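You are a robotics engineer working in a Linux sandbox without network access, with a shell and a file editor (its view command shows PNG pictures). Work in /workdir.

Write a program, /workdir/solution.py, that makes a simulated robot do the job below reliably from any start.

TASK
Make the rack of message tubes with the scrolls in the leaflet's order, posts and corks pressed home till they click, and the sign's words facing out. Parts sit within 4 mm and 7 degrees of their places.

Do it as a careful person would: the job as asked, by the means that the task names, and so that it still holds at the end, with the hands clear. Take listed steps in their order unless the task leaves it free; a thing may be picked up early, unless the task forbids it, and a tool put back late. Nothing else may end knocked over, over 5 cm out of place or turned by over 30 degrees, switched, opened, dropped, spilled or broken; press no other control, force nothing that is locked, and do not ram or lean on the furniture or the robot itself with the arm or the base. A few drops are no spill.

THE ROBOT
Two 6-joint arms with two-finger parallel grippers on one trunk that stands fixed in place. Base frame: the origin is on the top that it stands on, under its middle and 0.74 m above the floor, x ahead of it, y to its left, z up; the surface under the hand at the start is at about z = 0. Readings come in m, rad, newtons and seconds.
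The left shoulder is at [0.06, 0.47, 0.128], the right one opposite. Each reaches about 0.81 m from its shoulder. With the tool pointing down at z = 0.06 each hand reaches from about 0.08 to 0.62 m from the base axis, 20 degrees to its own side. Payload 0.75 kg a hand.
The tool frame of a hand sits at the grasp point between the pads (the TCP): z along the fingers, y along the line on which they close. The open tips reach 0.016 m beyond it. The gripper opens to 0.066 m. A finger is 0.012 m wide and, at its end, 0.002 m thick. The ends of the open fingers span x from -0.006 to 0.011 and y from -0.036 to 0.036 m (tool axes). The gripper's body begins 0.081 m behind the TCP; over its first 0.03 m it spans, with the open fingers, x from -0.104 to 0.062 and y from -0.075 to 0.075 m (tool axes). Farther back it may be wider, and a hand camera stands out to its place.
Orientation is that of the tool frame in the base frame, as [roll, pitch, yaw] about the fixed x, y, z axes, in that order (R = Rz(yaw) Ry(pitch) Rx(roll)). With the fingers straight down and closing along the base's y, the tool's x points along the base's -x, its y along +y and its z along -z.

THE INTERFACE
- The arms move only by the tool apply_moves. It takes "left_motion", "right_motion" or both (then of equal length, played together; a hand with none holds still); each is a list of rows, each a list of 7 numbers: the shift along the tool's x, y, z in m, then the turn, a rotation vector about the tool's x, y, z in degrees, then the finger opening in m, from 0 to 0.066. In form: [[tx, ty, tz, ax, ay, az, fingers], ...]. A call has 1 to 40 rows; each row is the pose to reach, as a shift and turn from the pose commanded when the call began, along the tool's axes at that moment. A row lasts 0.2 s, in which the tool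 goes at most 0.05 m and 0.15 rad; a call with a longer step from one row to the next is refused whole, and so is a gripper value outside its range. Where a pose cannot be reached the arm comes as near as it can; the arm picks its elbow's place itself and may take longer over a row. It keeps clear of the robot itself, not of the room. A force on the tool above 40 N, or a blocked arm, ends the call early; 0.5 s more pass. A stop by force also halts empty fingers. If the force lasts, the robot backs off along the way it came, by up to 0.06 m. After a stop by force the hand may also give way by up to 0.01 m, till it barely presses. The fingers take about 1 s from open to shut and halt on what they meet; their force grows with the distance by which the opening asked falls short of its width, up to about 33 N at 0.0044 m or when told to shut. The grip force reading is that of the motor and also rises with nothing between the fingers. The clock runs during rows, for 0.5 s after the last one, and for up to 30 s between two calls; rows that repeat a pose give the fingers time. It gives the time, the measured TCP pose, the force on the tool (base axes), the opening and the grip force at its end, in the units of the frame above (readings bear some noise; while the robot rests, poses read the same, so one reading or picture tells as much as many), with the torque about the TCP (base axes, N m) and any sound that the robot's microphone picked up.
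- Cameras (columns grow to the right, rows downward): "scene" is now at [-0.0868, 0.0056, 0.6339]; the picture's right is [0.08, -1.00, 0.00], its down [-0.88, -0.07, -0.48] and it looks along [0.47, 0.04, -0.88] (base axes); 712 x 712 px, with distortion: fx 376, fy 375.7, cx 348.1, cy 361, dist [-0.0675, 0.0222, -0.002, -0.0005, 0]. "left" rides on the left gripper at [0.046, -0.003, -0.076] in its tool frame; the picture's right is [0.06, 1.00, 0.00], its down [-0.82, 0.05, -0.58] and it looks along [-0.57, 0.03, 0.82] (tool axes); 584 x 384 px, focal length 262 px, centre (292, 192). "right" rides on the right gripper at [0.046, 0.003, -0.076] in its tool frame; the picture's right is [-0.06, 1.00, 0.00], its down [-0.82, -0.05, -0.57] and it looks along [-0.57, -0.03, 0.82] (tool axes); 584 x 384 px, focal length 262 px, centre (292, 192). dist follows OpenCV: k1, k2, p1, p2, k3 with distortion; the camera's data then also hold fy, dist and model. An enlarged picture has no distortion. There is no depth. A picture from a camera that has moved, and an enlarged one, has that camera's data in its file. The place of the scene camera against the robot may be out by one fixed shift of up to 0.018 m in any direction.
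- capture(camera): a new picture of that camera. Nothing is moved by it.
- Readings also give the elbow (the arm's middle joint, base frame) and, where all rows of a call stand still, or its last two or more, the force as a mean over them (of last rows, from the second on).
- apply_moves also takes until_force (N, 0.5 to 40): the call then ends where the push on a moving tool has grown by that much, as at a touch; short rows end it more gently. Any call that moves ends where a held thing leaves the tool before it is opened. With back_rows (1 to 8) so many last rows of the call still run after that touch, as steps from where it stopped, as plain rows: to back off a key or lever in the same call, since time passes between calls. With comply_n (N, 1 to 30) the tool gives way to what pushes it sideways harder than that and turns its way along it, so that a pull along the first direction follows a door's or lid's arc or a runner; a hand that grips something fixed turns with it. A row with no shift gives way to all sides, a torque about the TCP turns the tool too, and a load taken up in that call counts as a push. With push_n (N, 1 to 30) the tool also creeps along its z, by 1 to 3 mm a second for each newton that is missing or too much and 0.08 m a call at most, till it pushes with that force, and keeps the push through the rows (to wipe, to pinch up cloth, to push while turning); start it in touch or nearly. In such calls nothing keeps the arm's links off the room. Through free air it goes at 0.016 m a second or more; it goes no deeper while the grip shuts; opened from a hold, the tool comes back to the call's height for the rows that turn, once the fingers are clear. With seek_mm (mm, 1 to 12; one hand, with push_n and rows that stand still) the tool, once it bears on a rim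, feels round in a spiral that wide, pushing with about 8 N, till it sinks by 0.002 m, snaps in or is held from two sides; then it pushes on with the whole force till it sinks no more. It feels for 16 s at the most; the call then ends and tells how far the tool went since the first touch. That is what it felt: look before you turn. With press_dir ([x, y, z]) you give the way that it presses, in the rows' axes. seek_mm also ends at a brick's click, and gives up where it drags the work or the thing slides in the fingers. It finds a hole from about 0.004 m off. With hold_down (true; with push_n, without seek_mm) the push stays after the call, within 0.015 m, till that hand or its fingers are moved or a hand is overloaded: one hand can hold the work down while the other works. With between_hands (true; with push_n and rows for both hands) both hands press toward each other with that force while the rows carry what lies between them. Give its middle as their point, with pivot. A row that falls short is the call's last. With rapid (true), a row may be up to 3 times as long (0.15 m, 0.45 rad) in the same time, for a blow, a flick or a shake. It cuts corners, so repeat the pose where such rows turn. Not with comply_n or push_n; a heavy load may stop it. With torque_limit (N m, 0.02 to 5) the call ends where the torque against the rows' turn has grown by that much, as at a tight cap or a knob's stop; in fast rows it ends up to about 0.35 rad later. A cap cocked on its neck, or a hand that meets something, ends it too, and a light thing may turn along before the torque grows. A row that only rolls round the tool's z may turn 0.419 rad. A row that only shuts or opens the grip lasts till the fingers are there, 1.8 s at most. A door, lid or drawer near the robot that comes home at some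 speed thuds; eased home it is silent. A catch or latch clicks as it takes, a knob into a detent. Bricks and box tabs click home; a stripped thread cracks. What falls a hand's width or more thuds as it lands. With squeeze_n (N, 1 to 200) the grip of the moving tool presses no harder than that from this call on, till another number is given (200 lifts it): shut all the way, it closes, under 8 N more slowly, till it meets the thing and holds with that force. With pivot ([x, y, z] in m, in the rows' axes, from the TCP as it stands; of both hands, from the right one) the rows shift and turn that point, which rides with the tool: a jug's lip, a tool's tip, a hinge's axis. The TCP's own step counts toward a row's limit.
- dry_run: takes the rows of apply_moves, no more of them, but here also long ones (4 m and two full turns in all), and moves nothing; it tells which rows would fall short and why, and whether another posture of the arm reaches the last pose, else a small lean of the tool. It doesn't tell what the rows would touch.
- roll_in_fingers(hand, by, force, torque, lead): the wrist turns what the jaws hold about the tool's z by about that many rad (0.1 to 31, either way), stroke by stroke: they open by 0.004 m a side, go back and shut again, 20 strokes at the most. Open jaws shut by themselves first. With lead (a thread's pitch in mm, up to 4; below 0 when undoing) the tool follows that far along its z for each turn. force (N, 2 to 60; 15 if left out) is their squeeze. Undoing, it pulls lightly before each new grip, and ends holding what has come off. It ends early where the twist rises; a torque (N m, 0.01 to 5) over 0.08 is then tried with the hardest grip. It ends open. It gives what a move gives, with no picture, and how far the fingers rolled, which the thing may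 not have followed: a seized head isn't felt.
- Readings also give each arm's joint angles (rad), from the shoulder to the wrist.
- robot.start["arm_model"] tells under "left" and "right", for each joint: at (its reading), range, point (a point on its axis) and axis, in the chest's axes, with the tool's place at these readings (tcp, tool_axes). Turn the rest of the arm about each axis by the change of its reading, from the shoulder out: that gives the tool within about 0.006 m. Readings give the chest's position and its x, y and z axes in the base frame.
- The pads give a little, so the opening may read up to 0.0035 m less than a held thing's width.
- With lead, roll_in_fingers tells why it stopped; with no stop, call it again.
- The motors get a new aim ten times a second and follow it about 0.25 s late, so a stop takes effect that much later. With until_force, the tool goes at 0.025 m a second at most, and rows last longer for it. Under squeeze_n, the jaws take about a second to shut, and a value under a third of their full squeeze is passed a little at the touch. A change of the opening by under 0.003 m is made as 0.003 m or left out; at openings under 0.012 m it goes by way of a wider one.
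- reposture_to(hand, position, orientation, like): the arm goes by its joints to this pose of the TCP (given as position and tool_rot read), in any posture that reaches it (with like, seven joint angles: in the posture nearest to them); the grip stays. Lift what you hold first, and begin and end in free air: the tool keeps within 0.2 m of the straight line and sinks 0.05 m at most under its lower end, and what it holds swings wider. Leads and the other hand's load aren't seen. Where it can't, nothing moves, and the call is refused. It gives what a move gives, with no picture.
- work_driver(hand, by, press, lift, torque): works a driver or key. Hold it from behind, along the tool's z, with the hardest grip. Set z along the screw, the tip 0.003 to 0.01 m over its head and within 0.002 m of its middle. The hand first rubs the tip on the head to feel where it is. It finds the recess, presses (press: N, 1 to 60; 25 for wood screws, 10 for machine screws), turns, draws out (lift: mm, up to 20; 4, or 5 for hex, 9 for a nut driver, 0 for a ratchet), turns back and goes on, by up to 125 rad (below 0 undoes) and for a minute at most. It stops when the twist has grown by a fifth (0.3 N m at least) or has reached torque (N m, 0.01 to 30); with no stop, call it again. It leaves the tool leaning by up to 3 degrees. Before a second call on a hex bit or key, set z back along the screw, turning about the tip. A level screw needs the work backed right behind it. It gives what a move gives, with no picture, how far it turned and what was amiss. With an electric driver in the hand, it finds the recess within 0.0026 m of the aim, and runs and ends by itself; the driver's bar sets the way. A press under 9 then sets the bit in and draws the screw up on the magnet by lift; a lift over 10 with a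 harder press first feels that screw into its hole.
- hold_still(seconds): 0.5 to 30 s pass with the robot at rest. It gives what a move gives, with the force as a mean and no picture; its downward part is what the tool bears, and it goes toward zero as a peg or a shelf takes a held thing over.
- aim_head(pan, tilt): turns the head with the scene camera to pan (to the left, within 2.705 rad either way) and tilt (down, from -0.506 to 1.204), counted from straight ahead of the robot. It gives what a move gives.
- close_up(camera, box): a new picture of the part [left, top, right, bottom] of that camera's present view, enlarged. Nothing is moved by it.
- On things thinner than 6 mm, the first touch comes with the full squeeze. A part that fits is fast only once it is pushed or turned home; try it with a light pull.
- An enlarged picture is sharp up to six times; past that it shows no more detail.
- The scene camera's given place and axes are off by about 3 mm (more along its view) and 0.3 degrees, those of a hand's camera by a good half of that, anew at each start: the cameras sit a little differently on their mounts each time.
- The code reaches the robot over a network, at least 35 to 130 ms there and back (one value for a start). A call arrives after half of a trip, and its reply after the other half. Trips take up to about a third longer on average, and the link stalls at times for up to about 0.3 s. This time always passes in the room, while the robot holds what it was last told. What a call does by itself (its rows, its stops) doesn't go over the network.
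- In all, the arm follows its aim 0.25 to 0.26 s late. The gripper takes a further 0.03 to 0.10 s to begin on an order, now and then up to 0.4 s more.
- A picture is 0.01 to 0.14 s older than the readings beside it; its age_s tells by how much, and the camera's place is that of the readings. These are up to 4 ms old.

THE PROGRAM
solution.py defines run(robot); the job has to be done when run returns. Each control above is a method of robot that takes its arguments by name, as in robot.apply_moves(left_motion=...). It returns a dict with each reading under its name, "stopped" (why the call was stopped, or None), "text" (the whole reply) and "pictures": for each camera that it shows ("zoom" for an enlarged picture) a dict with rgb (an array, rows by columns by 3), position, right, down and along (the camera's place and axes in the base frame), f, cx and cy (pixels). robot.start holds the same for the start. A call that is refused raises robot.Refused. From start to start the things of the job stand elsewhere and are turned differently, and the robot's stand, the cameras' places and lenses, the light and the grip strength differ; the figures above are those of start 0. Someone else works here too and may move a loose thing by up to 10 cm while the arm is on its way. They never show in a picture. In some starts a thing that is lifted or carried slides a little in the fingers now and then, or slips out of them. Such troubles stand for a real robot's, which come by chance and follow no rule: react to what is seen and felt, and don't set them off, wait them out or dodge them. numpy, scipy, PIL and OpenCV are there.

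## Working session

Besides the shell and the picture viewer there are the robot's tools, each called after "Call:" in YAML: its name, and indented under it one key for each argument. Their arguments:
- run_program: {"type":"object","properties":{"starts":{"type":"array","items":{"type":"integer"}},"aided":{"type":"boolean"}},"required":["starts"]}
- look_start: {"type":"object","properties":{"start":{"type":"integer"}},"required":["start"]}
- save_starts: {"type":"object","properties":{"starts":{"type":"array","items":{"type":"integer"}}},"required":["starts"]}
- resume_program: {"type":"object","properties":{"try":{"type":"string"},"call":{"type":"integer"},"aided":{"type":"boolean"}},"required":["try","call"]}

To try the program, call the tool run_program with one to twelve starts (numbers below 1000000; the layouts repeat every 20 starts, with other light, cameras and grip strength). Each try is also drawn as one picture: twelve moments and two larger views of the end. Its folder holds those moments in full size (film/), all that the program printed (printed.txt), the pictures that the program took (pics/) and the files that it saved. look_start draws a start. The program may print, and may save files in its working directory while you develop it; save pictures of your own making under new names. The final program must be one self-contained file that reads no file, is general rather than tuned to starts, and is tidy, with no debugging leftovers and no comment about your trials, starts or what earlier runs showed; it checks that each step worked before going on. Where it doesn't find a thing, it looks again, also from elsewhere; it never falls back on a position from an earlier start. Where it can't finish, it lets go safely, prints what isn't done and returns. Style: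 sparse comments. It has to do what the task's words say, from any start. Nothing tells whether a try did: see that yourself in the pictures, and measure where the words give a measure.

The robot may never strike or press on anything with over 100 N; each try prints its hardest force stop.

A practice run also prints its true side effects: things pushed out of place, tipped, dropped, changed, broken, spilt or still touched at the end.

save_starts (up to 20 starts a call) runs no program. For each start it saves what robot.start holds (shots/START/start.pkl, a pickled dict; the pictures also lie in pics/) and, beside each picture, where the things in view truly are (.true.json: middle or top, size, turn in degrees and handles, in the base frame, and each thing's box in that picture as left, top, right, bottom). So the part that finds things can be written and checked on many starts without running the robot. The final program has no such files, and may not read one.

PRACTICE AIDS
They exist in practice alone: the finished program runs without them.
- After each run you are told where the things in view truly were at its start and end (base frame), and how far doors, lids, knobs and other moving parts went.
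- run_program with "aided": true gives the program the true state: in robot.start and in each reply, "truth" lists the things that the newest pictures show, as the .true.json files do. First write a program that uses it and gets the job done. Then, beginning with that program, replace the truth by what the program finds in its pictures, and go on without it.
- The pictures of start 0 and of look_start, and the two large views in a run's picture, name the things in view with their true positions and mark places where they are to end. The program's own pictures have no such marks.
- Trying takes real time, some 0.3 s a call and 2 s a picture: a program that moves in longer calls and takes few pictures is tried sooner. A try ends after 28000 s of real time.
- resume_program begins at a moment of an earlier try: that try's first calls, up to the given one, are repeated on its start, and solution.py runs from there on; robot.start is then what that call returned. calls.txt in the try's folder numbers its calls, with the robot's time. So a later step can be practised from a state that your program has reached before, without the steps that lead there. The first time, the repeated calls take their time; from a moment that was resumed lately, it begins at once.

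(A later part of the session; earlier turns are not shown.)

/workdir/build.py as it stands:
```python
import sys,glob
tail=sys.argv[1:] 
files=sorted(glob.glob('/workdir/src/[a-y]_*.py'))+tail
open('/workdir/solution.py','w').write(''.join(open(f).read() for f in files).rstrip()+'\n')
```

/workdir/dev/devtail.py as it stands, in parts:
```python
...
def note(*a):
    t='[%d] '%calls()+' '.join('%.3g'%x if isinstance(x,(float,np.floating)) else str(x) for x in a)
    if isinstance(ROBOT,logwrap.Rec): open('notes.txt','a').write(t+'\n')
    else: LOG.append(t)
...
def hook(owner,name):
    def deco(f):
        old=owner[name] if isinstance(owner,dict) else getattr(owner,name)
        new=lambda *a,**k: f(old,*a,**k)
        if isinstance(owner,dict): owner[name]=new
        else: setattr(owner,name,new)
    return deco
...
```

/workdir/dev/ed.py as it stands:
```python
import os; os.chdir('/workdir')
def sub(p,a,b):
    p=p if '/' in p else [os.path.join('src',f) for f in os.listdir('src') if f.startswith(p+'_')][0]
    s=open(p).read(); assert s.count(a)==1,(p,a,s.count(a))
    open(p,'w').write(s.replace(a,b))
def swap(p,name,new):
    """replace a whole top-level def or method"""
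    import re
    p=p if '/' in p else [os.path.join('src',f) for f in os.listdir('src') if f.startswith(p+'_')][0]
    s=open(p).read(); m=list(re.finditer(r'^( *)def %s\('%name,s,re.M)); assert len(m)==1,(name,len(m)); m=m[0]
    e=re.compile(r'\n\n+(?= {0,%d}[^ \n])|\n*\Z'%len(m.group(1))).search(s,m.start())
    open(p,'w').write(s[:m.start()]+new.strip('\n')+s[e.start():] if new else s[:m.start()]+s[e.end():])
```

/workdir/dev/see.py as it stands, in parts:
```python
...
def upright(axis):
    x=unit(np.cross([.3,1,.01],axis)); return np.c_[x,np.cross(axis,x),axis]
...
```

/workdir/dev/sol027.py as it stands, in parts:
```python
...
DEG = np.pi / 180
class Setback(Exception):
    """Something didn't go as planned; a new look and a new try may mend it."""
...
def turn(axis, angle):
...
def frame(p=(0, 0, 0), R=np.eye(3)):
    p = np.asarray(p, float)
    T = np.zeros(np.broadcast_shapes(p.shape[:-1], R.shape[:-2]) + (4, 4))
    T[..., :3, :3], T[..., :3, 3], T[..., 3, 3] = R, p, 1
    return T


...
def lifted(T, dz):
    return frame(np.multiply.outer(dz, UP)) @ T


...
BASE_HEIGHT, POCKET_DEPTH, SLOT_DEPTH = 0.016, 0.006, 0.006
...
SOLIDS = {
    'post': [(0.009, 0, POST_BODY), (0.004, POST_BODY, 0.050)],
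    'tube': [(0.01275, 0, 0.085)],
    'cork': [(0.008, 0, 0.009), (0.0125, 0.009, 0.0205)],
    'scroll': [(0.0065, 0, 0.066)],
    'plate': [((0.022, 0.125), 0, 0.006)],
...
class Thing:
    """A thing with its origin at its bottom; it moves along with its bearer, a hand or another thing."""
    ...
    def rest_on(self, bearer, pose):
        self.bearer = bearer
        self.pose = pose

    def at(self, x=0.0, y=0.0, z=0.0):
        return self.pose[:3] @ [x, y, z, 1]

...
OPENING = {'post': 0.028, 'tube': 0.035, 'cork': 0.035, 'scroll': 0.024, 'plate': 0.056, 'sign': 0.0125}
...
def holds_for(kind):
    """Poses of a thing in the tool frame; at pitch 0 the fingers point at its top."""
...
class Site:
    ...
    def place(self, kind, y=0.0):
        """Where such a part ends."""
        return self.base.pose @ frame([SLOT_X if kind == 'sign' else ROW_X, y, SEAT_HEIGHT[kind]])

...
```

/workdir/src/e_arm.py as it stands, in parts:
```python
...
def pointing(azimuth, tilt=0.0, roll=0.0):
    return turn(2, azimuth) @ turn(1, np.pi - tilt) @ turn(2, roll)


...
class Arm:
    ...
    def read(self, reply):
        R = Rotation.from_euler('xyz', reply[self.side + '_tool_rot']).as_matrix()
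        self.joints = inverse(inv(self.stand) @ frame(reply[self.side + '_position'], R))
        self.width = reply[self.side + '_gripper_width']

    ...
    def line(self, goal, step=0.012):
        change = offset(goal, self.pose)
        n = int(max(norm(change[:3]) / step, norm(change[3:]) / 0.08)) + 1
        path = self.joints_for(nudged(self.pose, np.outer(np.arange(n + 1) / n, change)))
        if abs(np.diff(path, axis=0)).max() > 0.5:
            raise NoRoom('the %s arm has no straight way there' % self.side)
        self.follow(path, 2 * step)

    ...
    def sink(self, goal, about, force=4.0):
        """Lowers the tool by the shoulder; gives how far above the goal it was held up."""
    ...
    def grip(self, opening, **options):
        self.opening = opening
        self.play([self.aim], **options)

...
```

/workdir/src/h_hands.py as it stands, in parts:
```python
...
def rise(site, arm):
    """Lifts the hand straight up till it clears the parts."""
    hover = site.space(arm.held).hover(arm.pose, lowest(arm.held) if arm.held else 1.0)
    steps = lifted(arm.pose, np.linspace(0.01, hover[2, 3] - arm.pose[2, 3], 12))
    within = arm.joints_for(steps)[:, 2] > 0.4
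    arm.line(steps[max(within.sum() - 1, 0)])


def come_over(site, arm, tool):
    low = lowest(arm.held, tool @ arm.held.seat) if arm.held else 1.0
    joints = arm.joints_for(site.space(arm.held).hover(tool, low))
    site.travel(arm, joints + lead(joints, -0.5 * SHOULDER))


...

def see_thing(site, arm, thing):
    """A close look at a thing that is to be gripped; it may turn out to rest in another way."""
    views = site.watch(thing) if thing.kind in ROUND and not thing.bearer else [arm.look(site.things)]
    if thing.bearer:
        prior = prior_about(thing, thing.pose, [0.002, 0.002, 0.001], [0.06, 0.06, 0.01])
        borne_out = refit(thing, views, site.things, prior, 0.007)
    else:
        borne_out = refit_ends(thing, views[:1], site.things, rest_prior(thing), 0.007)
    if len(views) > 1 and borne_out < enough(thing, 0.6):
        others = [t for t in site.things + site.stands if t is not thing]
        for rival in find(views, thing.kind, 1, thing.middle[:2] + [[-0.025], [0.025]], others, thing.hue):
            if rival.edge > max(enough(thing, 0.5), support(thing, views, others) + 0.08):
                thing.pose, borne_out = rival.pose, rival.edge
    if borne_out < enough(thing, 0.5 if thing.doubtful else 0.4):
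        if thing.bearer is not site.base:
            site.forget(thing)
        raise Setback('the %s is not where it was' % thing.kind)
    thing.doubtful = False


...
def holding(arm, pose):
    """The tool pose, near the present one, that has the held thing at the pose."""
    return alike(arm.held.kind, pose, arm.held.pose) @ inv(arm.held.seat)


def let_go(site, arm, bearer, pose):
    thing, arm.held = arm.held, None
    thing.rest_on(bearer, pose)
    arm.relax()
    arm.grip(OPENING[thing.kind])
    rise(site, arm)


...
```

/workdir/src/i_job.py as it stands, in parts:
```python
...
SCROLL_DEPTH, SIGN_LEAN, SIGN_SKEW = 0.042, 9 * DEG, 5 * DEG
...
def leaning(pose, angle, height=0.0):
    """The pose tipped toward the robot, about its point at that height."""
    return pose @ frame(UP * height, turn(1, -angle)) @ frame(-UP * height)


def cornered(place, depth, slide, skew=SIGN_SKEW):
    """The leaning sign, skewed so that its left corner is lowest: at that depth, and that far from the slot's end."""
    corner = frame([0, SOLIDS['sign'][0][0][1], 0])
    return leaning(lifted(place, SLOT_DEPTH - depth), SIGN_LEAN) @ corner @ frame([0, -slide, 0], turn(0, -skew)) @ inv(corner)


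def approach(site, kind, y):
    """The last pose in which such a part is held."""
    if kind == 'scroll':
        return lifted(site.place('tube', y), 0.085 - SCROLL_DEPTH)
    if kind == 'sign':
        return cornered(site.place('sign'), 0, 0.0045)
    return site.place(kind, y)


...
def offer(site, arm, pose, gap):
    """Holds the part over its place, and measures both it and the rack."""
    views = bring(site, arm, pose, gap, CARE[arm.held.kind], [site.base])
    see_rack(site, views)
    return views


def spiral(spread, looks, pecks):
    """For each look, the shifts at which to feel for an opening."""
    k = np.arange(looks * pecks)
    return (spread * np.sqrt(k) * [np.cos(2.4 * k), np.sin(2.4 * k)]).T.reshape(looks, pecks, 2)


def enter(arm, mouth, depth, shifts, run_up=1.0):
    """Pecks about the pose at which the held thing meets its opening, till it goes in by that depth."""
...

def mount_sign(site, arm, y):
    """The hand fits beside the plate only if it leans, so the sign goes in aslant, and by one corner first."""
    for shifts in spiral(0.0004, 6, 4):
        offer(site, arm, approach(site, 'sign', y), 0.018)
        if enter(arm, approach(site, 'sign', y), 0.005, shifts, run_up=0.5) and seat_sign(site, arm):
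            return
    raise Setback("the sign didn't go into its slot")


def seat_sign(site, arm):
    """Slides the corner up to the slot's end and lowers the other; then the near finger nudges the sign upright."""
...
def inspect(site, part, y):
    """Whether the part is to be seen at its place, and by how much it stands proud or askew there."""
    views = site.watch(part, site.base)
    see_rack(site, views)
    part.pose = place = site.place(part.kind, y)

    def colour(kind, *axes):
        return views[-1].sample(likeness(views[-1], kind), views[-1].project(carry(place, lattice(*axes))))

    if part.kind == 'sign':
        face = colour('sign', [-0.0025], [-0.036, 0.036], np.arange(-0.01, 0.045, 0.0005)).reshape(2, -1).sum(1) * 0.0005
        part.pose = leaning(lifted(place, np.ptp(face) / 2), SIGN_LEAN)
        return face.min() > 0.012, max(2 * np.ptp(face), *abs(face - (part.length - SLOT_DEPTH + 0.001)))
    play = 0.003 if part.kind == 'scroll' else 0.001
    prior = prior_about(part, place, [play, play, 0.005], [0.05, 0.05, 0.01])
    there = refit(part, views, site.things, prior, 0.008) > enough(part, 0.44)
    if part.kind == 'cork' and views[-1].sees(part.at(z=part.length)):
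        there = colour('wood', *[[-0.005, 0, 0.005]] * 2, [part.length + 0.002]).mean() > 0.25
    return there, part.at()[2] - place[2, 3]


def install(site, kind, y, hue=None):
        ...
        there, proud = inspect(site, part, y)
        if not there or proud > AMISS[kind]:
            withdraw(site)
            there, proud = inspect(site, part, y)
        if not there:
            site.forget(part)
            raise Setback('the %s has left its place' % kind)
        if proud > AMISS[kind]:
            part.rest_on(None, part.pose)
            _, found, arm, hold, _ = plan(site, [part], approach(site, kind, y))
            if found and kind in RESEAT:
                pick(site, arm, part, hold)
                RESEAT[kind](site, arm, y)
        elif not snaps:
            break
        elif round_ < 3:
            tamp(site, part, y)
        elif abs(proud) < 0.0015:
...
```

```bash
cd /workdir; for d in $(ls -dt runs/* | head -1); do echo $d; grep -v "peck\|  sink [0-9]" $d/notes.txt | cut -c1-170 | head -90; done
```

```text
runs/030_start50
[0] STEP 20 sign 0
[0] PLAN sign cost 3.73 right from [ -94.9 -239.9   24.7] up 1.0 pitch 12 goal cpu 0.0
[3]   fit sign r7 [  0.3   0.2  -0.2  -0.6  -2.  -13.4] 0.795 
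[7]   grip 0 4
[10]      sweep L [ 0.1 -3.6 23.4] R [-0.8 -3.3 30.4] M [-2.7 -2.1 26.7] tilt 10.5 push -1.8 | true [-2. -2. 27.] 10 -91 [0.388, 0.013]
[12]   fit sign r4 [-0.6 -0.4  0.   3.1 -1.2 -5. ] 0.652 
[12]   fit sign r12 [-0.  -0.2 -0.3 11.9 -7.3  0.9] 0.667 
[12]   fit base r5 [-0.1 -0.1  0.2  0.1  0.2  0.5] 0.656 
[12] ENTER sign right tilt 11
[13]      sweep L [ 1.6 -4.8  9.3] R [ 0.1 -4.5 16. ] M [-1.4 -3.4 12.5] tilt 10.1 push -1.0 | true [-1. -3. 13.] 10 -91 [0.388, 0.013]
[14]      sweep L [-1.4 -3.9  9.5] R [-2.3 -3.6 16.6] M [-4.3 -2.4 12.8] tilt 10.5 push -0.8 | true [-3. -2. 13.] 10 -91 [0.388, 0.013]
[15]      sweep L [ 1.8 -4.4  5.2] R [ 1.  -4.2 11.8] M [-1.  -3.1  8.3] tilt 10.4 push 1.1 | true [ 0. -3.  9.] 10 -90 [0.388, 0.013]
[16]      sink L [ 2.  -5.   3.5] R [ 0.7 -4.7 10.1] M [-1.  -3.6  6.6] tilt 10.4 push 3.9 | true [ 0. -3.  7.] 9 -91 [0.388, 0.013]
[17]      sweep L [-1.1 -3.2  2.3] R [-1.9 -2.9  9.1] M [-3.9 -1.8  5.5] tilt 10.5 push -0.9 | true [-3. -1.  6.] 9 -90 [0.388, 0.013]
[18]      sink L [-0.9 -3.   1. ] R [-1.7 -2.7  7.8] M [-3.7 -1.6  4.2] tilt 10.5 push -1.0 | true [-3. -1.  5.] 9 -90 [0.388, 0.013]
[18] ENTERED 1
[19]      sweep L [-1.7 -3.5  3.3] R [-2.8 -3.1 10.4] M [-4.6 -2.   6.6] tilt 10.3 push -7.1 | true [-4. -1.  8.] 9 -90 [0.388, 0.013]
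[20]      sweep L [-0.6  0.3  1.4] R [-1.8  0.7  8.6] M [-3.5  1.8  4.8] tilt 10.3 push 0.5 | true [-3.  2.  6.] 9 -91 [0.388, 0.014]
[21]      sweep L [-0.3  1.   0.3] R [-0.6  1.   1. ] M [-2.7  1.1  0.5] tilt 8.8 push -21.7 | true [-2.  0.  1.] 9 -90 [0.388, 0.015]
[22]      sink L [-0.6  1.9  0. ] R [-0.5  1.9  0.1] M [-2.8  1.9 -0.1] tilt 8.8 push 1.0 | true [-2.  1.  1.] 9 -90 [0.388, 0.015]
[23]      sink L [-0.4  2.1 -0.5] R [-0.2  2.1 -0.6] M [-2.6  2.1 -0.7] tilt 8.8 push 2.5 | true [-2.  1.  0.] 9 -90 [0.388, 0.015]
[24]      sink L [-0.3  2.3 -0.8] R [-0.1  2.3 -0.9] M [-2.6  2.3 -1. ] tilt 8.9 push 3.5 | true [-2.  1.  0.] 9 -90 [0.388, 0.015]
[25]      relax L [-0.   2.6 -0.1] R [ 0.2  2.6 -0.3] M [-2.3  2.5 -0.4] tilt 8.9 push -6.1 | true [-2.  1.  1.] 9 -90 [0.389, 0.016]
[26]      grip L [-0.1  2.9 -0.2] R [ 0.   2.9 -0.6] M [-2.4  2.9 -0.6] tilt 8.9 push -6.1 | true [-3.  1.  0.] 9 -90 [0.39, 0.016]
[26]   grip 12.5 12.9
[27]      sweep L [11.1  0.8  1. ] R [11.2  0.8  1.2] M [5.6 0.8 0. ] tilt 21.7 push -21.1 | true [-1.  1.  0.] 0 -90 [0.39, 0.016]
[27] LETGO sign [11.2  0.8  1.1]
[29]   grip 12.5 12.9
[32]   fit base r5 [ 1.4  2.4  0.2  0.8  1.7 -1.1] 0.606 
[32] INSPECT sign 1 0.345
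[32] RECOVER
[34]   grip 20.9 20.9
```

```bash
cd /workdir; ls runs/027_start55/film/; python3 -c "
import cv2
im=cv2.imread('runs/027_start55/film.png'); print(im.shape)"; ls start0/pics; cat start0/pics/000_scene.true.json 2>/dev/null | head -c 600; ls shots | head -30
```

```text
00_0s.png
01_37s.png
02_121s.png
03_170s.png
04_239s.png
05_333s.png
06_461s.png
07_633s.png
08_870s.png
09_1018s.png
10_1192s.png
11_1367s.png
(1000, 1280, 3)
000_left.json
000_left.png
000_right.json
000_right.png
000_scene.json
000_scene.png
0
1
10
11
12
13
14
15
16
17
18
19
2
3
4
5
6
7
8
9
```

View /workdir/runs/027_start55/film.png

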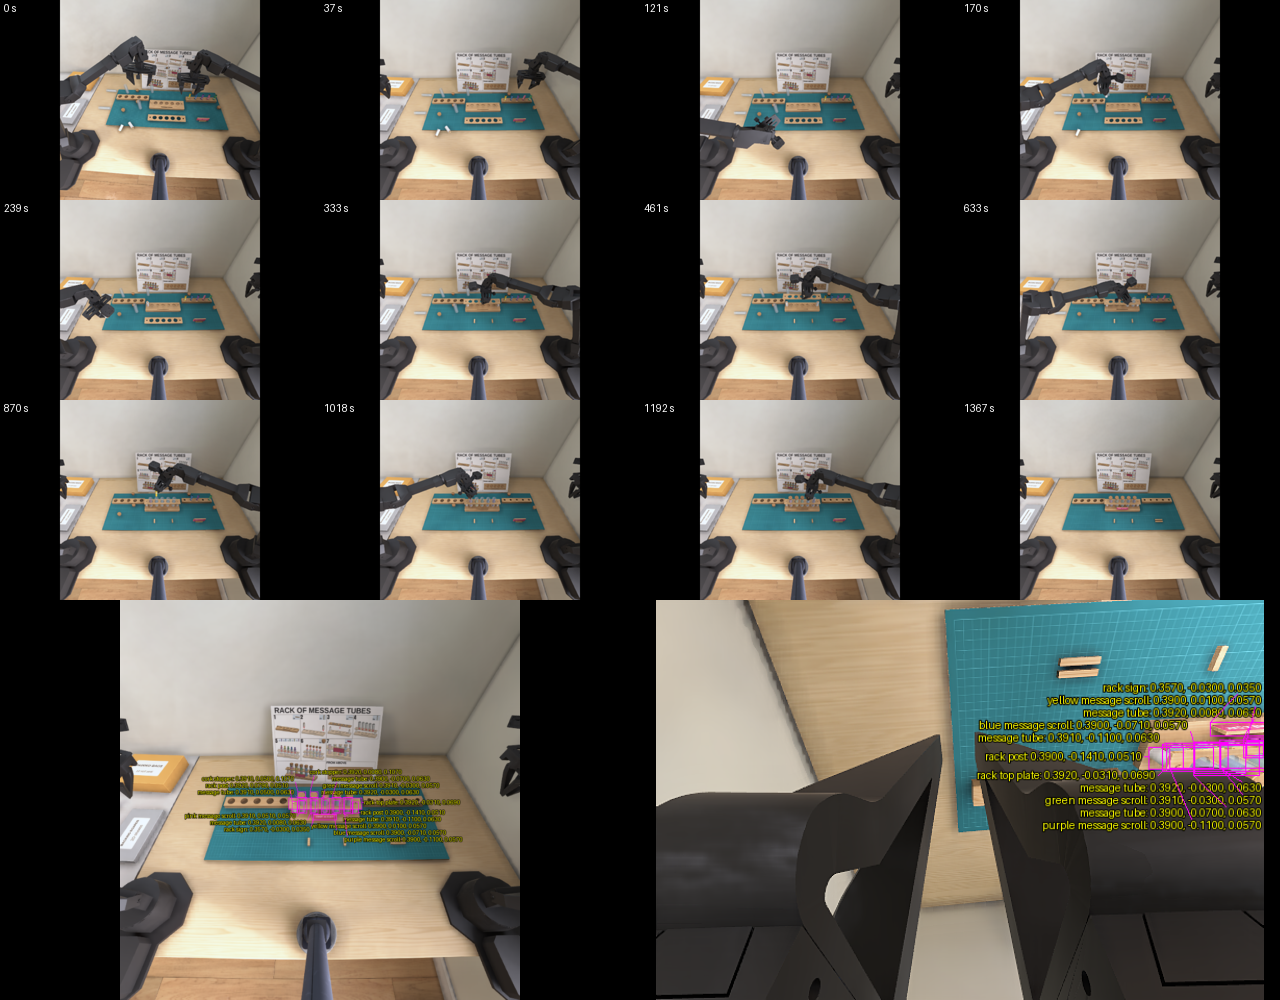

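```bash
cd /workdir; cat > dev/pushtail.py <<'EOF'


def install(site,kind,y,hue=None):
    arm=site.arms[1]; arm.opening=0.002
    sign=Thing('sign',site.place('sign')); hold=holds_for('sign')[6]
    pose=leaning(site.base.pose@frame([-0.05,0,-0.022]),20*DEG)
    tool=frame(site.base.at(x=-0.055,z=0.022),leaning(frame(),15*DEG)[:3,:3]@pointing(np.pi/2))
    come_over(site,arm,tool); arm.line(tool); arm.line(frame([0.052,0,0])@tool); arm.line(tool); rise(site,arm)
EOF
python3 build.py dev/devtail.py dev/pushtail.py
```

```text
(no output)
```

Call:
resume_program:
  try: "027_start50"
  call: 600
  aided: true

```text
start 50: the program ran to its end; ended at 1035 s after 10 calls; force stops 0; side effects: none; picture: runs/031_start50/film.png
truly, at the start (base frame, m): rack top plate middle [0.27, 0.015, 0.021], turned -90.0 degrees; message tube middle [0.376, 0.286, 0.053], turned -69.0 degrees; pink message scroll middle [0.437, -0.292, 0.046], turned -90.0 degrees; message tube middle [0.362, 0.401, 0.053], turned 125.0 degrees; yellow message scroll middle [0.437, -0.151, 0.046], turned -90.0 degrees; message tube middle [0.501, 0.343, 0.053], turned 25.0 degrees; green message scroll middle [0.437, -0.339, 0.046], turned -90.0 degrees; message tube middle [0.473, 0.048, 0.053], turned 146.0 degrees; blue message scroll middle [0.437, -0.198, 0.046], turned -90.0 degrees; message tube middle [0.502, 0.216, 0.053], turned -172.0 degrees; purple message scroll middle [0.437, -0.245, 0.046], turned -90.0 degrees; rack sign middle [0.27, -0.225, 0.025], turned -90.0 degrees; rack post middle [0.213, 0.087, 0.019], turned -114.0 degrees; rack post middle [0.248, 0.194, 0.019], turned 115.0 degrees; cork stopper middle [0.487, 0.268, 0.021], turned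 -96.0 degrees; cork stopper middle [0.501, 0.407, 0.021], turned 124.0 degrees
truly, at the end (base frame, m): rack top plate middle [0.428, 0.015, 0.069], turned -90.0 degrees; message tube middle [0.429, 0.015, 0.063], turned -98.0 degrees; pink message scroll middle [0.431, 0.094, 0.057], turned 60.0 degrees; message tube middle [0.429, 0.095, 0.063], turned 84.0 degrees; yellow message scroll middle [0.43, 0.055, 0.057], turned -60.0 degrees; message tube middle [0.428, 0.055, 0.063], turned -5.0 degrees; green message scroll middle [0.431, 0.012, 0.057], turned -57.0 degrees; message tube middle [0.428, -0.065, 0.063], turned 136.0 degrees; blue message scroll middle [0.43, -0.025, 0.057], turned -49.0 degrees; message tube middle [0.428, -0.025, 0.063], turned 158.0 degrees; purple message scroll middle [0.429, -0.065, 0.057], turned -100.0 degrees; rack sign middle [0.27, -0.225, 0.025], turned -90.0 degrees; rack post middle [0.428, -0.095, 0.051], turned 136.0 degrees; rack post middle [0.429, 0.125, 0.051], turned -53.0 degrees; cork stopper middle [0.428, 0.055, 0.107], turned -156.0 degrees; cork stopper middle [0.429, 0.095, 0.107], turned 73.0 degrees
```

```bash
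cd /workdir; python3 -c "
import cv2,glob
im=cv2.imread(sorted(glob.glob('runs/*_start50/film.png'))[-1]); cv2.imwrite('v/a.png',cv2.resize(im[690:900,160:480],None,fx=4,fy=4,interpolation=cv2.INTER_CUBIC))"
```

```text
(no output)
```

View /workdir/v/a.png

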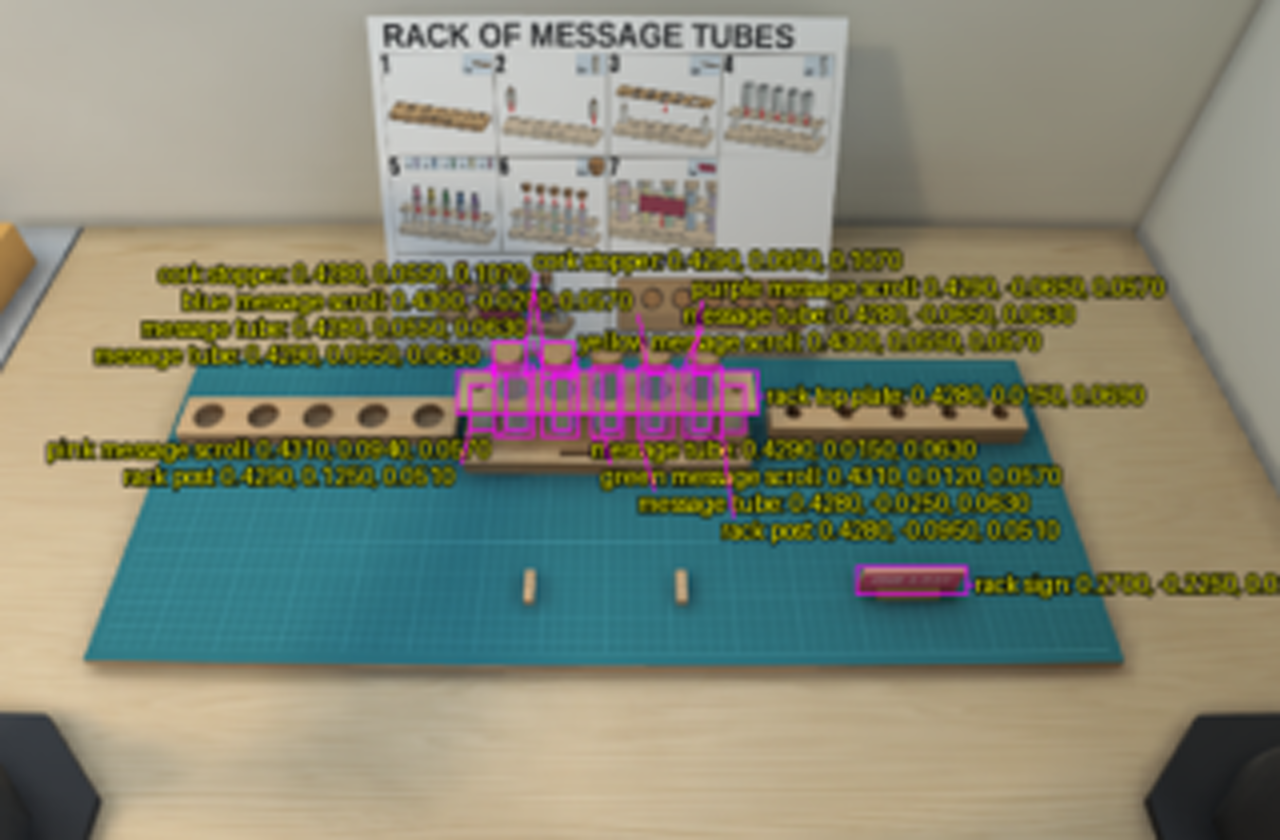

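```bash
cd /workdir; export OMP_NUM_THREADS=1 OPENBLAS_NUM_THREADS=1; cat > /tmp/e1.py <<'EOF'
exec(open('/workdir/dev/ed.py').read())
swap('i','cornered','''def cornered(place, side, depth, slide, skew=SIGN_SKEW):
    """The leaning sign, skewed so that the corner on one side is lowest: at that depth, and that far from the slot's end."""
    corner = frame([0, side * SOLIDS['sign'][0][0][1], 0])
    skewed = frame([0, -side * slide, 0], turn(0, -side * skew))
    return leaning(lifted(place, SLOT_DEPTH - depth), SIGN_LEAN) @ corner @ skewed @ inv(corner)
''')
sub('i',"return cornered(site.place('sign'), 0, 0.0045)","return cornered(site.place('sign'), -1, 0, 0.004)")
swap('i','mount_sign','''def mount_sign(site, arm, y):
    """The hand fits beside the plate only if it leans, so the sign goes in aslant, and by one corner first."""
    for side, shifts in zip(itertools.cycle((-1, 1)), spiral(0.0003, 8, 4)):
        offer(site, arm, cornered(site.place('sign', y), side, 0, 0.004), 0.018)
        mouth = cornered(site.place('sign', y), side, 0, 0.004)
        if enter(arm, mouth, SLOT_DEPTH + 0.0005, shifts, run_up=0.5) and seat_sign(site, arm, side):
            return
    raise Setback("the sign didn't go into its slot")
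''')
swap('i','seat_sign','''def seat_sign(site, arm, side):
    """Slides the corner up to the slot's end and lowers the other; then the near finger nudges the sign upright."""
    sign, place = arm.held, site.place('sign')
    place = place @ frame([(inv(place) @ sign.pose)[0, 3] - (inv(place) @ cornered(place, side, 0, 0))[0, 3], 0, 0])
    for slide, skew in ((0.003, SIGN_SKEW), (-0.0015, SIGN_SKEW), (-0.002, 0)):
        arm.line(holding(arm, cornered(place, side, 0.0035, slide, skew)), 0.002)
    if arm.sink(holding(arm, cornered(place, side, SLOT_DEPTH + 0.001, 0, 0)), sign.seat[:3, 3], 3.0) > 0.0028:
        return False
    arm.grip(OPENING['sign'])
    slack = arm.opening / 2 - sign.radius
    arm.line(holding(arm, leaning(place @ frame([slack - 0.0005, 0, 0.001]), 22 * DEG, 0.0245)), 0.002)
    let_go(site, arm, site.base, site.place('sign'))
    return True
''')
sub('i',"part.pose = leaning(lifted(place, np.ptp(face) / 2), SIGN_LEAN)","part.pose = leaning(place @ frame([0.002, 0, min(np.ptp(face), SLOT_DEPTH) / 2]), SIGN_LEAN)")
sub('i','''            part.rest_on(None, part.pose)
            _, found''','''            part.rest_on(site.base if kind == 'sign' else None, part.pose)
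            _, found''')
sub('h','''    see_thing(site, arm, thing)
    if expected''','''    if thing.bearer is not site.base:
        see_thing(site, arm, thing)
    if expected''')
EOF
python3 /tmp/e1.py; cat > dev/looptail.py <<'EOF'


FORCE=[0]
@hook(G,'inspect')
def _(old,s,part,y):
    r=old(s,part,y)
    t=[x for x in ROBOT.truth if 'sign' in x['name']]; p=[x for x in ROBOT.truth if 'plate' in x['name']][0]
    note('TRUE',*([(np.array(t[0]['centre'])-[p['centre'][0]-.034,p['centre'][1],.035])*1e3,t[0]['tilt']] if t else []),p['centre'])
    FORCE[0]+=1
    return (r[0],0.01) if FORCE[0]<=6 else r
EOF
python3 build.py dev/devtail.py dev/looptail.py
```

```text
(no output)
```

Call:
resume_program:
  try: "027_start50"
  call: 600
  aided: true

```text
start 50: the program ran to its end; ended at 1564 s after 353 calls; force stops 0; side effects: none; picture: runs/032_start50/film.png
truly, at the start (base frame, m): rack top plate middle [0.27, 0.015, 0.021], turned -90.0 degrees; message tube middle [0.376, 0.286, 0.053], turned -69.0 degrees; pink message scroll middle [0.437, -0.292, 0.046], turned -90.0 degrees; message tube middle [0.362, 0.401, 0.053], turned 125.0 degrees; yellow message scroll middle [0.437, -0.151, 0.046], turned -90.0 degrees; message tube middle [0.501, 0.343, 0.053], turned 25.0 degrees; green message scroll middle [0.437, -0.339, 0.046], turned -90.0 degrees; message tube middle [0.473, 0.048, 0.053], turned 146.0 degrees; blue message scroll middle [0.437, -0.198, 0.046], turned -90.0 degrees; message tube middle [0.502, 0.216, 0.053], turned -172.0 degrees; purple message scroll middle [0.437, -0.245, 0.046], turned -90.0 degrees; rack sign middle [0.27, -0.225, 0.025], turned -90.0 degrees; rack post middle [0.213, 0.087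, 0.019], turned -114.0 degrees; rack post middle [0.248, 0.194, 0.019], turned 115.0 degrees; cork stopper middle [0.487, 0.268, 0.021], turned -96.0 degrees; cork stopper middle [0.501, 0.407, 0.021], turned 124.0 degrees
truly, at the end (base frame, m): rack top plate middle [0.388, 0.011, 0.069], turned -90.0 degrees; message tube middle [0.388, 0.01, 0.063], turned -97.0 degrees; pink message scroll middle [0.39, 0.09, 0.057], turned 60.0 degrees; message tube middle [0.387, 0.091, 0.063], turned 84.0 degrees; yellow message scroll middle [0.389, 0.05, 0.057], turned -60.0 degrees; message tube middle [0.387, 0.051, 0.063], turned -5.0 degrees; green message scroll middle [0.39, 0.008, 0.057], turned -56.0 degrees; message tube middle [0.388, -0.07, 0.063], turned 136.0 degrees; blue message scroll middle [0.39, -0.029, 0.057], turned -48.0 degrees; message tube middle [0.388, -0.029, 0.063], turned 158.0 degrees; purple message scroll middle [0.389, -0.069, 0.057], turned -100.0 degrees; rack sign middle [0.354, 0.01, 0.035], turned -90.0 degrees; rack post middle [0.388, -0.099, 0.051], turned 137.0 degrees; rack post middle [0.387, 0.121, 0.051], turned -53.0 degrees; cork stopper middle [0.387, 0.051, 0.107], turned -156.0 degrees; cork stopper middle [0.387, 0.091, 0.107], turned 73.0 degrees
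setback: no room for the left hand with the sign
setback: no room for the left hand with the sign
```

Call:
resume_program:
  try: "027_start53"
  call: 613
  aided: true

```text
start 53: the program ran to its end; ended at 1294 s after 172 calls; force stops 0; side effects: none; picture: runs/033_start53/film.png
truly, at the start (base frame, m): rack top plate middle [0.27, -0.035, 0.021], turned -90.0 degrees; message tube middle [0.512, 0.26, 0.053], turned -117.0 degrees; pink message scroll middle [0.437, -0.342, 0.046], turned -90.0 degrees; message tube middle [0.387, 0.346, 0.053], turned 104.0 degrees; yellow message scroll middle [0.437, -0.201, 0.046], turned -90.0 degrees; message tube middle [0.334, 0.316, 0.053], turned 161.0 degrees; green message scroll middle [0.437, -0.389, 0.046], turned -90.0 degrees; message tube middle [0.498, 0.09, 0.053], turned 21.0 degrees; blue message scroll middle [0.437, -0.248, 0.046], turned -90.0 degrees; message tube middle [0.395, 0.147, 0.053], turned -18.0 degrees; purple message scroll middle [0.437, -0.295, 0.046], turned -90.0 degrees; rack sign middle [0.27, -0.275, 0.025], turned -90.0 degrees; rack post middle [0.31, 0.176, 0.019], turned 72.0 degrees; rack post middle [0.168, -0.063, 0.009], turned 44.0 degrees; cork stopper middle [0.479, 0.36, 0.021], turned 80.0 degrees; cork stopper middle [0.508, 0.211, 0.021], turned 152.0 degrees
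truly, at the end (base frame, m): rack top plate middle [0.39, -0.045, 0.069], turned -89.0 degrees; message tube middle [0.39, -0.085, 0.063], turned -137.0 degrees; pink message scroll middle [0.389, 0.035, 0.057], turned -39.0 degrees; message tube middle [0.388, 0.036, 0.063], turned 64.0 degrees; yellow message scroll middle [0.389, -0.007, 0.057], turned -46.0 degrees; message tube middle [0.389, -0.005, 0.063], turned 131.0 degrees; green message scroll middle [0.388, -0.046, 0.057], turned -49.0 degrees; message tube middle [0.39, -0.124, 0.063], turned 11.0 degrees; blue message scroll middle [0.39, -0.086, 0.057], turned -89.0 degrees; message tube middle [0.389, -0.045, 0.063], turned -39.0 degrees; purple message scroll middle [0.389, -0.125, 0.057], turned -72.0 degrees; rack sign middle [0.355, -0.045, 0.035], turned -89.0 degrees; rack post middle [0.387, 0.065, 0.051], turned -114.0 degrees; rack post middle [0.39, -0.155, 0.051], turned -164.0 degrees; cork stopper middle [0.39, -0.124, 0.107], turned -11.0 degrees; cork stopper middle [0.388, 0.036, 0.107], turned 142.0 degrees
```

```bash
cd /workdir; for d in $(ls -d runs/* | tail -2); do echo $d; grep -v "peck\|grip\|RECOVER\|fit sign r4\|ENTER sign" $d/notes.txt | cut -c1-100 | head -90; done
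```

```text
runs/032_start50
[0] STEP 20 sign 0
[0] PLAN sign cost 5.82 right from [ -94.9 -239.9   24.7] up 1.0 pitch 0 goal cpu 0.0
[3]   fit sign r7 [ 0.   0.3 -0.2  0.6  0.3 -2.8] 0.667 
[6]   sink 1 [-0.4 -0.5 -0.2 -4.   2.5 -0.3] push 0.6 snap
[12]   fit sign r12 [-0.1 -0.1 -1.1 -5.7 17.2 -1.5] 0.574 
[12]   fit base r5 [-0.2 -0.1  0.4  0.5 -0.2  0.9] 0.641 
[16]   sink 1 [-0.1  0.6  2.7  7.1 -4.   0.8] push 4.5 snap
[19]   sink 2 [-0.3 -1.3  0.3 -3.9 -0.6 -5.7] push 1.7 snap
[19] ENTERED 1
[26]   sink 4 [-0.1 -1.5  1.3 -3.3 -2.  -1.9] push 3.3 snap
[28] LETGO sign [12.4 -0.   1.7]
[33]   fit base r5 [ 0.3  0.1  0.2 -0.2 -2.9 -0.4] 0.646 
[33] INSPECT sign 1 0.38
[33] TRUE [1. 1. 0.] 0 [0.387, 0.013, 0.069]
[39]   fit base r5 [ 0.2  0.  -0.1 -0.2 -2.6 -0.1] 0.74 
[39] INSPECT sign 1 0.437
[39] TRUE [1. 1. 0.] 0 [0.387, 0.013, 0.069]
[39] PLAN sign cost 56.9 left from [-11.7  -1.2  34.7] up 1.0 pitch 0 goal cpu 0.0
[44]   sink 1 [-0.2  0.9 -0.4  2.1  1.2  5.2] push 1.3 snap
[49]   fit sign r12 [-0.  -0.   0.1 -5.9  1.4 -0.6] 0.637 
[49]   fit base r5 [-0.4  0.8  0.2  0.2 -0.1 -2.9] 0.623 
[53]   sink 1 [ 0.4  1.1  2.5  1.9 -0.8 -0.6] push 4.6 snap
[55]   sink 1 [-0.5  0.6  2.5  1.9  0.3  0.5] push 3.8 snap
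[57]   sink 1 [-0.8 -0.6  2.3  0.9 -2.6  2.2] push 4.5 snap
[59]   sink 1 [ 1.5  0.8  2.5 -0.1 -1.6  4.3] push 3.5 snap
[59] ENTERED 0
[64]   fit sign r12 [  0.3  -0.4  -2.3 -73.9   2.5  -9. ] 0.611 
[64]   fit base r5 [-0.1 -0.1  0.4  0.2 -0.6  0.6] 0.64 
[67]   sink 0 [-1.7 -0.8  3.9 -8.1  3.2 -4. ] push 3.8 snap
[68]   sink 0 [ 0.6  0.7  3.5 -1.5 -4.1 -0.2] push 4.2 snap
[70]   sink 1 [-0.7  0.7  3.3  0.8  0.7 -2.1] push 4.2 snap
[72]   sink 1 [-0.4 -0.8  3.2  0.7 -1.2  0.8] push 4.7 snap
[72] ENTERED 0
[72] SETBACK no room for the left hand with the sign
[110]   fit base r5 [-0.   0.1  0.3 -0.2 -2.8 -0.3] 0.806 
[110]   fit tube block r5 [ 0.1 -0.2  0.1 -0.6 -3.6 -0.1] 0.849 
[110]   fit scroll block r5 [ 0.4 -0.4 -0.4 -0.6 -1.2 -0.3] 0.879 
[110] SURVEY 
[110] PLAN none sign
[115]   fit sign r12 [  0.6   0.   -2.   -3.8 -57.2  -1. ] 0.684 
[118]   sink 2 [-0.5  1.1  2.4  4.6  3.8 -0.4] push 3.9 snap
[118] LETGO sign [ 0.   0.  -1.6]
[121] PLAN sign cost 3.01 left from [-130.5    1.1   28.7] up 1.0 pitch 12 goal cpu 0.0
[124]   fit sign r7 [-1.6  0.6 -0.  -2.  -0.2  0.5] 0.559 
[127]   sink 1 [-0.7  1.1 -0.8 -1.3  3.5 -1.8] push 1.3 snap
[133]   fit sign r12 [  0.5   3.2  -3.2 100.2 -11.6  17. ] 0.69 
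[133]   fit base r5 [ 0.5  0.  -0.2 -0.5 -0.6 -0.4] 0.63 
[137]   sink 1 [0.7 0.2 2.2 0.3 0.3 6.7] push 3.0 snap
[139]   sink 1 [-0.4 -0.3  5.1 -2.2 -4.5 -4.2] push 6.8 snap
[141]   sink 1 [ 0.2  0.3 -0.3  2.2 -0.1 -3.2] push 2.4 snap
[141] ENTERED 1
[147]   sink 3 [-0.3 -1.6  1.2 -0.6  2.   0.3] push 3.3 snap
[149] LETGO sign [10.1 -0.5  0. ]
[154]   fit base r5 [-0.6 -3.5  0.2  0.1  1.6  6.7] 0.605 
[154] INSPECT sign 1 0.458
[154] TRUE [0. 0. 0.] 0 [0.388, 0.011, 0.069]
[160]   fit base r5 [-0.1  0.   0.3 -0.1  1.7 -0.3] 0.694 
[160] INSPECT sign 1 0.253
[160] TRUE [0. 0. 0.] 0 [0.388, 0.011, 0.069]
[160] PLAN sign cost 65.4 left from [-12.2  -4.   35.2] up 1.0 pitch 0 goal cpu 0.0
[165]   sink 1 [ 0.4  1.  -0.8  2.  -1.9  6.7] push 1.3 snap
[170]   fit sign r12 [-0.   0.1 -0.   1.9  1.7 -0.4] 0.589 
[170]   fit base r5 [ 0.2  0.   0.2 -0.2  0.5  0.5] 0.568 
[174]   sink 1 [ 0.3  0.   2.6  0.3 -4.8 -2.4] push 3.7 snap
[176]   sink 1 [-0.3  0.3  3.1 -1.7 -3.7 -2.3] push 4.1 snap
[178]   sink 1 [-0.8  0.4  3.1 -1.5  0.3  2.1] push 5.1 snap
[180]   sink 1 [ 1.7  1.7  2.5 -0.7 -5.7  3.5] push 4.4 snap
[180] ENTERED 0
[185]   fit sign r12 [  0.2  -0.2  -1.  -70.8  -7.  -22.3] 0.509 
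[185]   fit sign r12 [  -0.1   -3.5   -1.3 -101.4    3.9  -15.2] 0.426 
[185]   fit sign r12 [  0.1   3.1  -2.6 299.4  -6.1  45. ] 0.521 
[185]   fit sign r12 [-1.   2.5  3.9 11.6  5.2  3.8] 0.357 
[185]   fit sign r12 [ -1.3  -1.1   5.7 -30.5  11.9  -6.7] 0.414 
[185]   fit base r5 [ 0.1 -0.1  0.3  0.1  1.3 -0.1] 0.559 
[188]   sink 0 [-1.2 -2.   8.6 -7.9 -7.   3.7] push 4.0 snap
[190]   sink 1 [ 1.7  1.5  1.7 -2.5 -0.5  6.5] push 3.5 snap
[192]   sink 1 [ 0.9  0.8  3.9 -3.  -7.5 -0.1] push 5.1 snap
[194]   sink 1 [-1.  -3.3  4.6 -9.9 -5.  -5.3] push 4.7 snap
[194] ENTERED 0
[199]   fit sign r12 [-0.2  0.4 -1.4 49.2 14.7  1.5] 0.583 
[199]   fit base r5 [-0.   0.2  0.1 -0.1  0.5 -0.4] 0.552 
[206]   sink 4 [ 2.   1.5  0.7  4.  -3.8  0.4] push 3.8 snap
[206] ENTERED 1
[212]   sink 3 [-0.1 -0.7  1.6  0.2  3.1  0. ] push 3.9 snap
[214] LETGO sign [13.9 -0.1  0.2]
[219]   fit base r5 [ 0.5 -0.2  0.2  0.1 -1.9  1.2] 0.619 
[219] INSPECT sign 1 0.832
[219] TRUE [ 1. -1.  0.] 0 [0.387, 0.011, 0.069]
[225]   fit base r5 [ 0.2  0.  -0.1 -0.3 -2.6 -0.2] 0.727 
[225] INSPECT sign 1 0.751
runs/033_start53
[0] STEP 20 sign 0
[0] PLAN sign cost 1.14 right from [ -95.1 -239.9   24.9] up 1.0 pitch 0 goal cpu 0.0
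[3]   fit sign r7 [ 0.1  0.3 -0.1 -0.2 -0.2 -3.3] 0.92 
[5]   sink 0 [-0.7 -0.4  3.   0.3  0.1 -0.6] push 4.1 snap
[11]   fit sign r12 [  0.1   0.2   0.6 -24.4  -8.1  -9.1] 0.64 
[11]   fit base r5 [-0.2  0.1  0.3  0.5 -0.2 -0.4] 0.59 
[15]   sink 1 [ 0.5 -0.7  0.7  0.1  0.3  0.5] push 3.1 snap
[15] ENTERED 1
[20]   sink 2 [-0.6 -1.6  1.2 -6.9 -3.4  2.7] push 3.2 snap
[22] LETGO sign [11.9  0.1  0.5]
[27]   fit base r5 [-0.5 -1.8  0.3 -0.1 -0.9  3.5] 0.613 
[27] INSPECT sign 1 0.44
[27] TRUE [ 1. -1.  0.] 0 [0.387, -0.038, 0.069]
[33]   fit base r5 [ 0.2  0.  -0.  -0.7 -1.1 -0.5] 0.713 
[33] INSPECT sign 1 0.383
[33] TRUE [ 1. -1.  0.] 0 [0.387, -0.038, 0.069]
[33] PLAN sign cost 49 right from [-11.8  -3.1  34.9] up 1.0 pitch 0 goal cpu 0.0
[38]   sink 1 [-0.8  0.1  0.2  0.4  0.6 -0.6] push 1.8 snap
[43]   fit sign r12 [ 0.2 -0.  -0.3 -3.2 -4.1 -3.5] 0.769 
[43]   fit base r5 [ 0.2 -0.3 -0.1  0.1  1.3  1. ] 0.548 
[48]   sink 2 [ 0.3 -0.8  0.5 -1.4  0.1 -2.2] push 1.9 snap
[48] ENTERED 1
[52]   sink 1 [-0.7 -1.1  2.8  0.7 -3.5 -0.1] push 3.2 snap
[56]   fit sign r12 [ 0.  -0.1  0.2 -7.9 -7.1 -5.7] 0.684 
[56]   fit base r5 [-0.5 -1.6  0.4 -0.6  1.5  3.7] 0.559 
[61]   sink 2 [ 0.7 -1.   0.  -2.3 -1.8 -4.5] push 2.7 snap
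[61] ENTERED 1
[69]   sink 5 [ 0.4  1.3  0.8 -0.2  4.2 -2.1] push 3.1 snap
[71] LETGO sign [12.4  0.1 -0.3]
[76]   fit base r5 [1.  0.1 0.2 0.  2.3 2.9] 0.602 
[76] INSPECT sign 1 0.916
[76] TRUE [0. 0. 0.] 0 [0.389, -0.04, 0.069]
[82]   fit base r5 [ 0.2  0.   0.  -0.4  1.9 -0.2] 0.675 
[82] INSPECT sign 1 1.07
[82] TRUE [0. 0. 0.] 0 [0.389, -0.04, 0.069]
[82] PLAN sign cost 49.2 right from [-10.9  -5.   35.2] up 1.0 pitch 0 goal cpu 0.0
[87]   sink 1 [-1.7 -0.9 -1.7 -4.   5.4  1.5] push 1.5 snap
[92]   fit sign r12 [  0.1   0.1   0.2 -16.8  -4.7  -5.7] 0.754 
[92]   fit base r5 [ 0.2 -0.2 -0.1  0.3  1.7  0.1] 0.575 
[96]   sink 1 [ 1.2  0.6  4.3  4.2 -6.7  3.3] push 4.9 snap
[98]   sink 1 [-0.2 -0.1  2.4  0.3 -3.7  3.7] push 3.6 snap
[101]   sink 2 [ 0.  -1.8 -1.  -2.7  0.3  0.2] push 2.1 snap
[101] ENTERED 1
[105]   sink 1 [-1.  -1.2  3.1 -1.6 -3.1  2.3] push 3.3 snap
[109]   fit sign r12 [  0.   -0.3   0.2 -45.4  -0.2 -10.3] 0.696 
[109]   fit base r5 [-1.  -3.5 -0.1 -0.4  0.2  9.3] 0.618 
[113]   sink 1 [ 0.  -1.5  0.2 -4.2 -0.5 -6.4] push 1.9 snap
[113] ENTERED 1
[121]   sink 5 [ 0.1  1.   0.6  1.9  4.1 -0.6] push 3.2 snap
[123] LETGO sign [12.3 -0.5  0.1]
[128]   fit base r5 [ 0.7  0.2  0.  -0.2  1.8 -3.3] 0.586 
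[128] INSPECT sign 1 1.98
[128] TRUE [-1. -1.  0.] 0 [0.389, -0.043, 0.069]
[134]   fit base r5 [ 0.   0.   0.1 -0.5  2.  -0.3] 0.672 
[134] INSPECT sign 1 1.7
[134] TRUE [-1. -1.  0.] 0 [0.389, -0.043, 0.069]
[134] PLAN sign cost 49.1 right from [-11.   -8.6  35.4] up 1.0 pitch 0 goal cpu 0.0
[139]   sink 1 [-0.9 -0.4 -0.9 -1.1  1.3 -4.7] push 1.1 snap
[144]   fit sign r12 [  0.1   0.   -0.  -12.5  -3.1  -5.7] 0.788 
[144]   fit base r5 [ 0.4 -0.2  0.2 -0.2  1.6 -1. ] 0.561 
[149]   sink 2 [ 0.2 -1.4  0.5 -2.1 -2.4 -5.6] push 2.9 snap
[149] ENTERED 1
[160]   sink 8 [ 0.1 -0.4  0.6 -7.7  0.6 -2.9] push 2.7 snap
[162] LETGO sign [11.8 -0.6 -0.4]
[167]   fit base r5 [-0.  -1.2  0.3 -0.2  2.1  2.8] 0.593 
[167] INSPECT sign 1 0.443
[167] TRUE [-1.  0.  0.] 0 [0.39, -0.045, 0.069]
```

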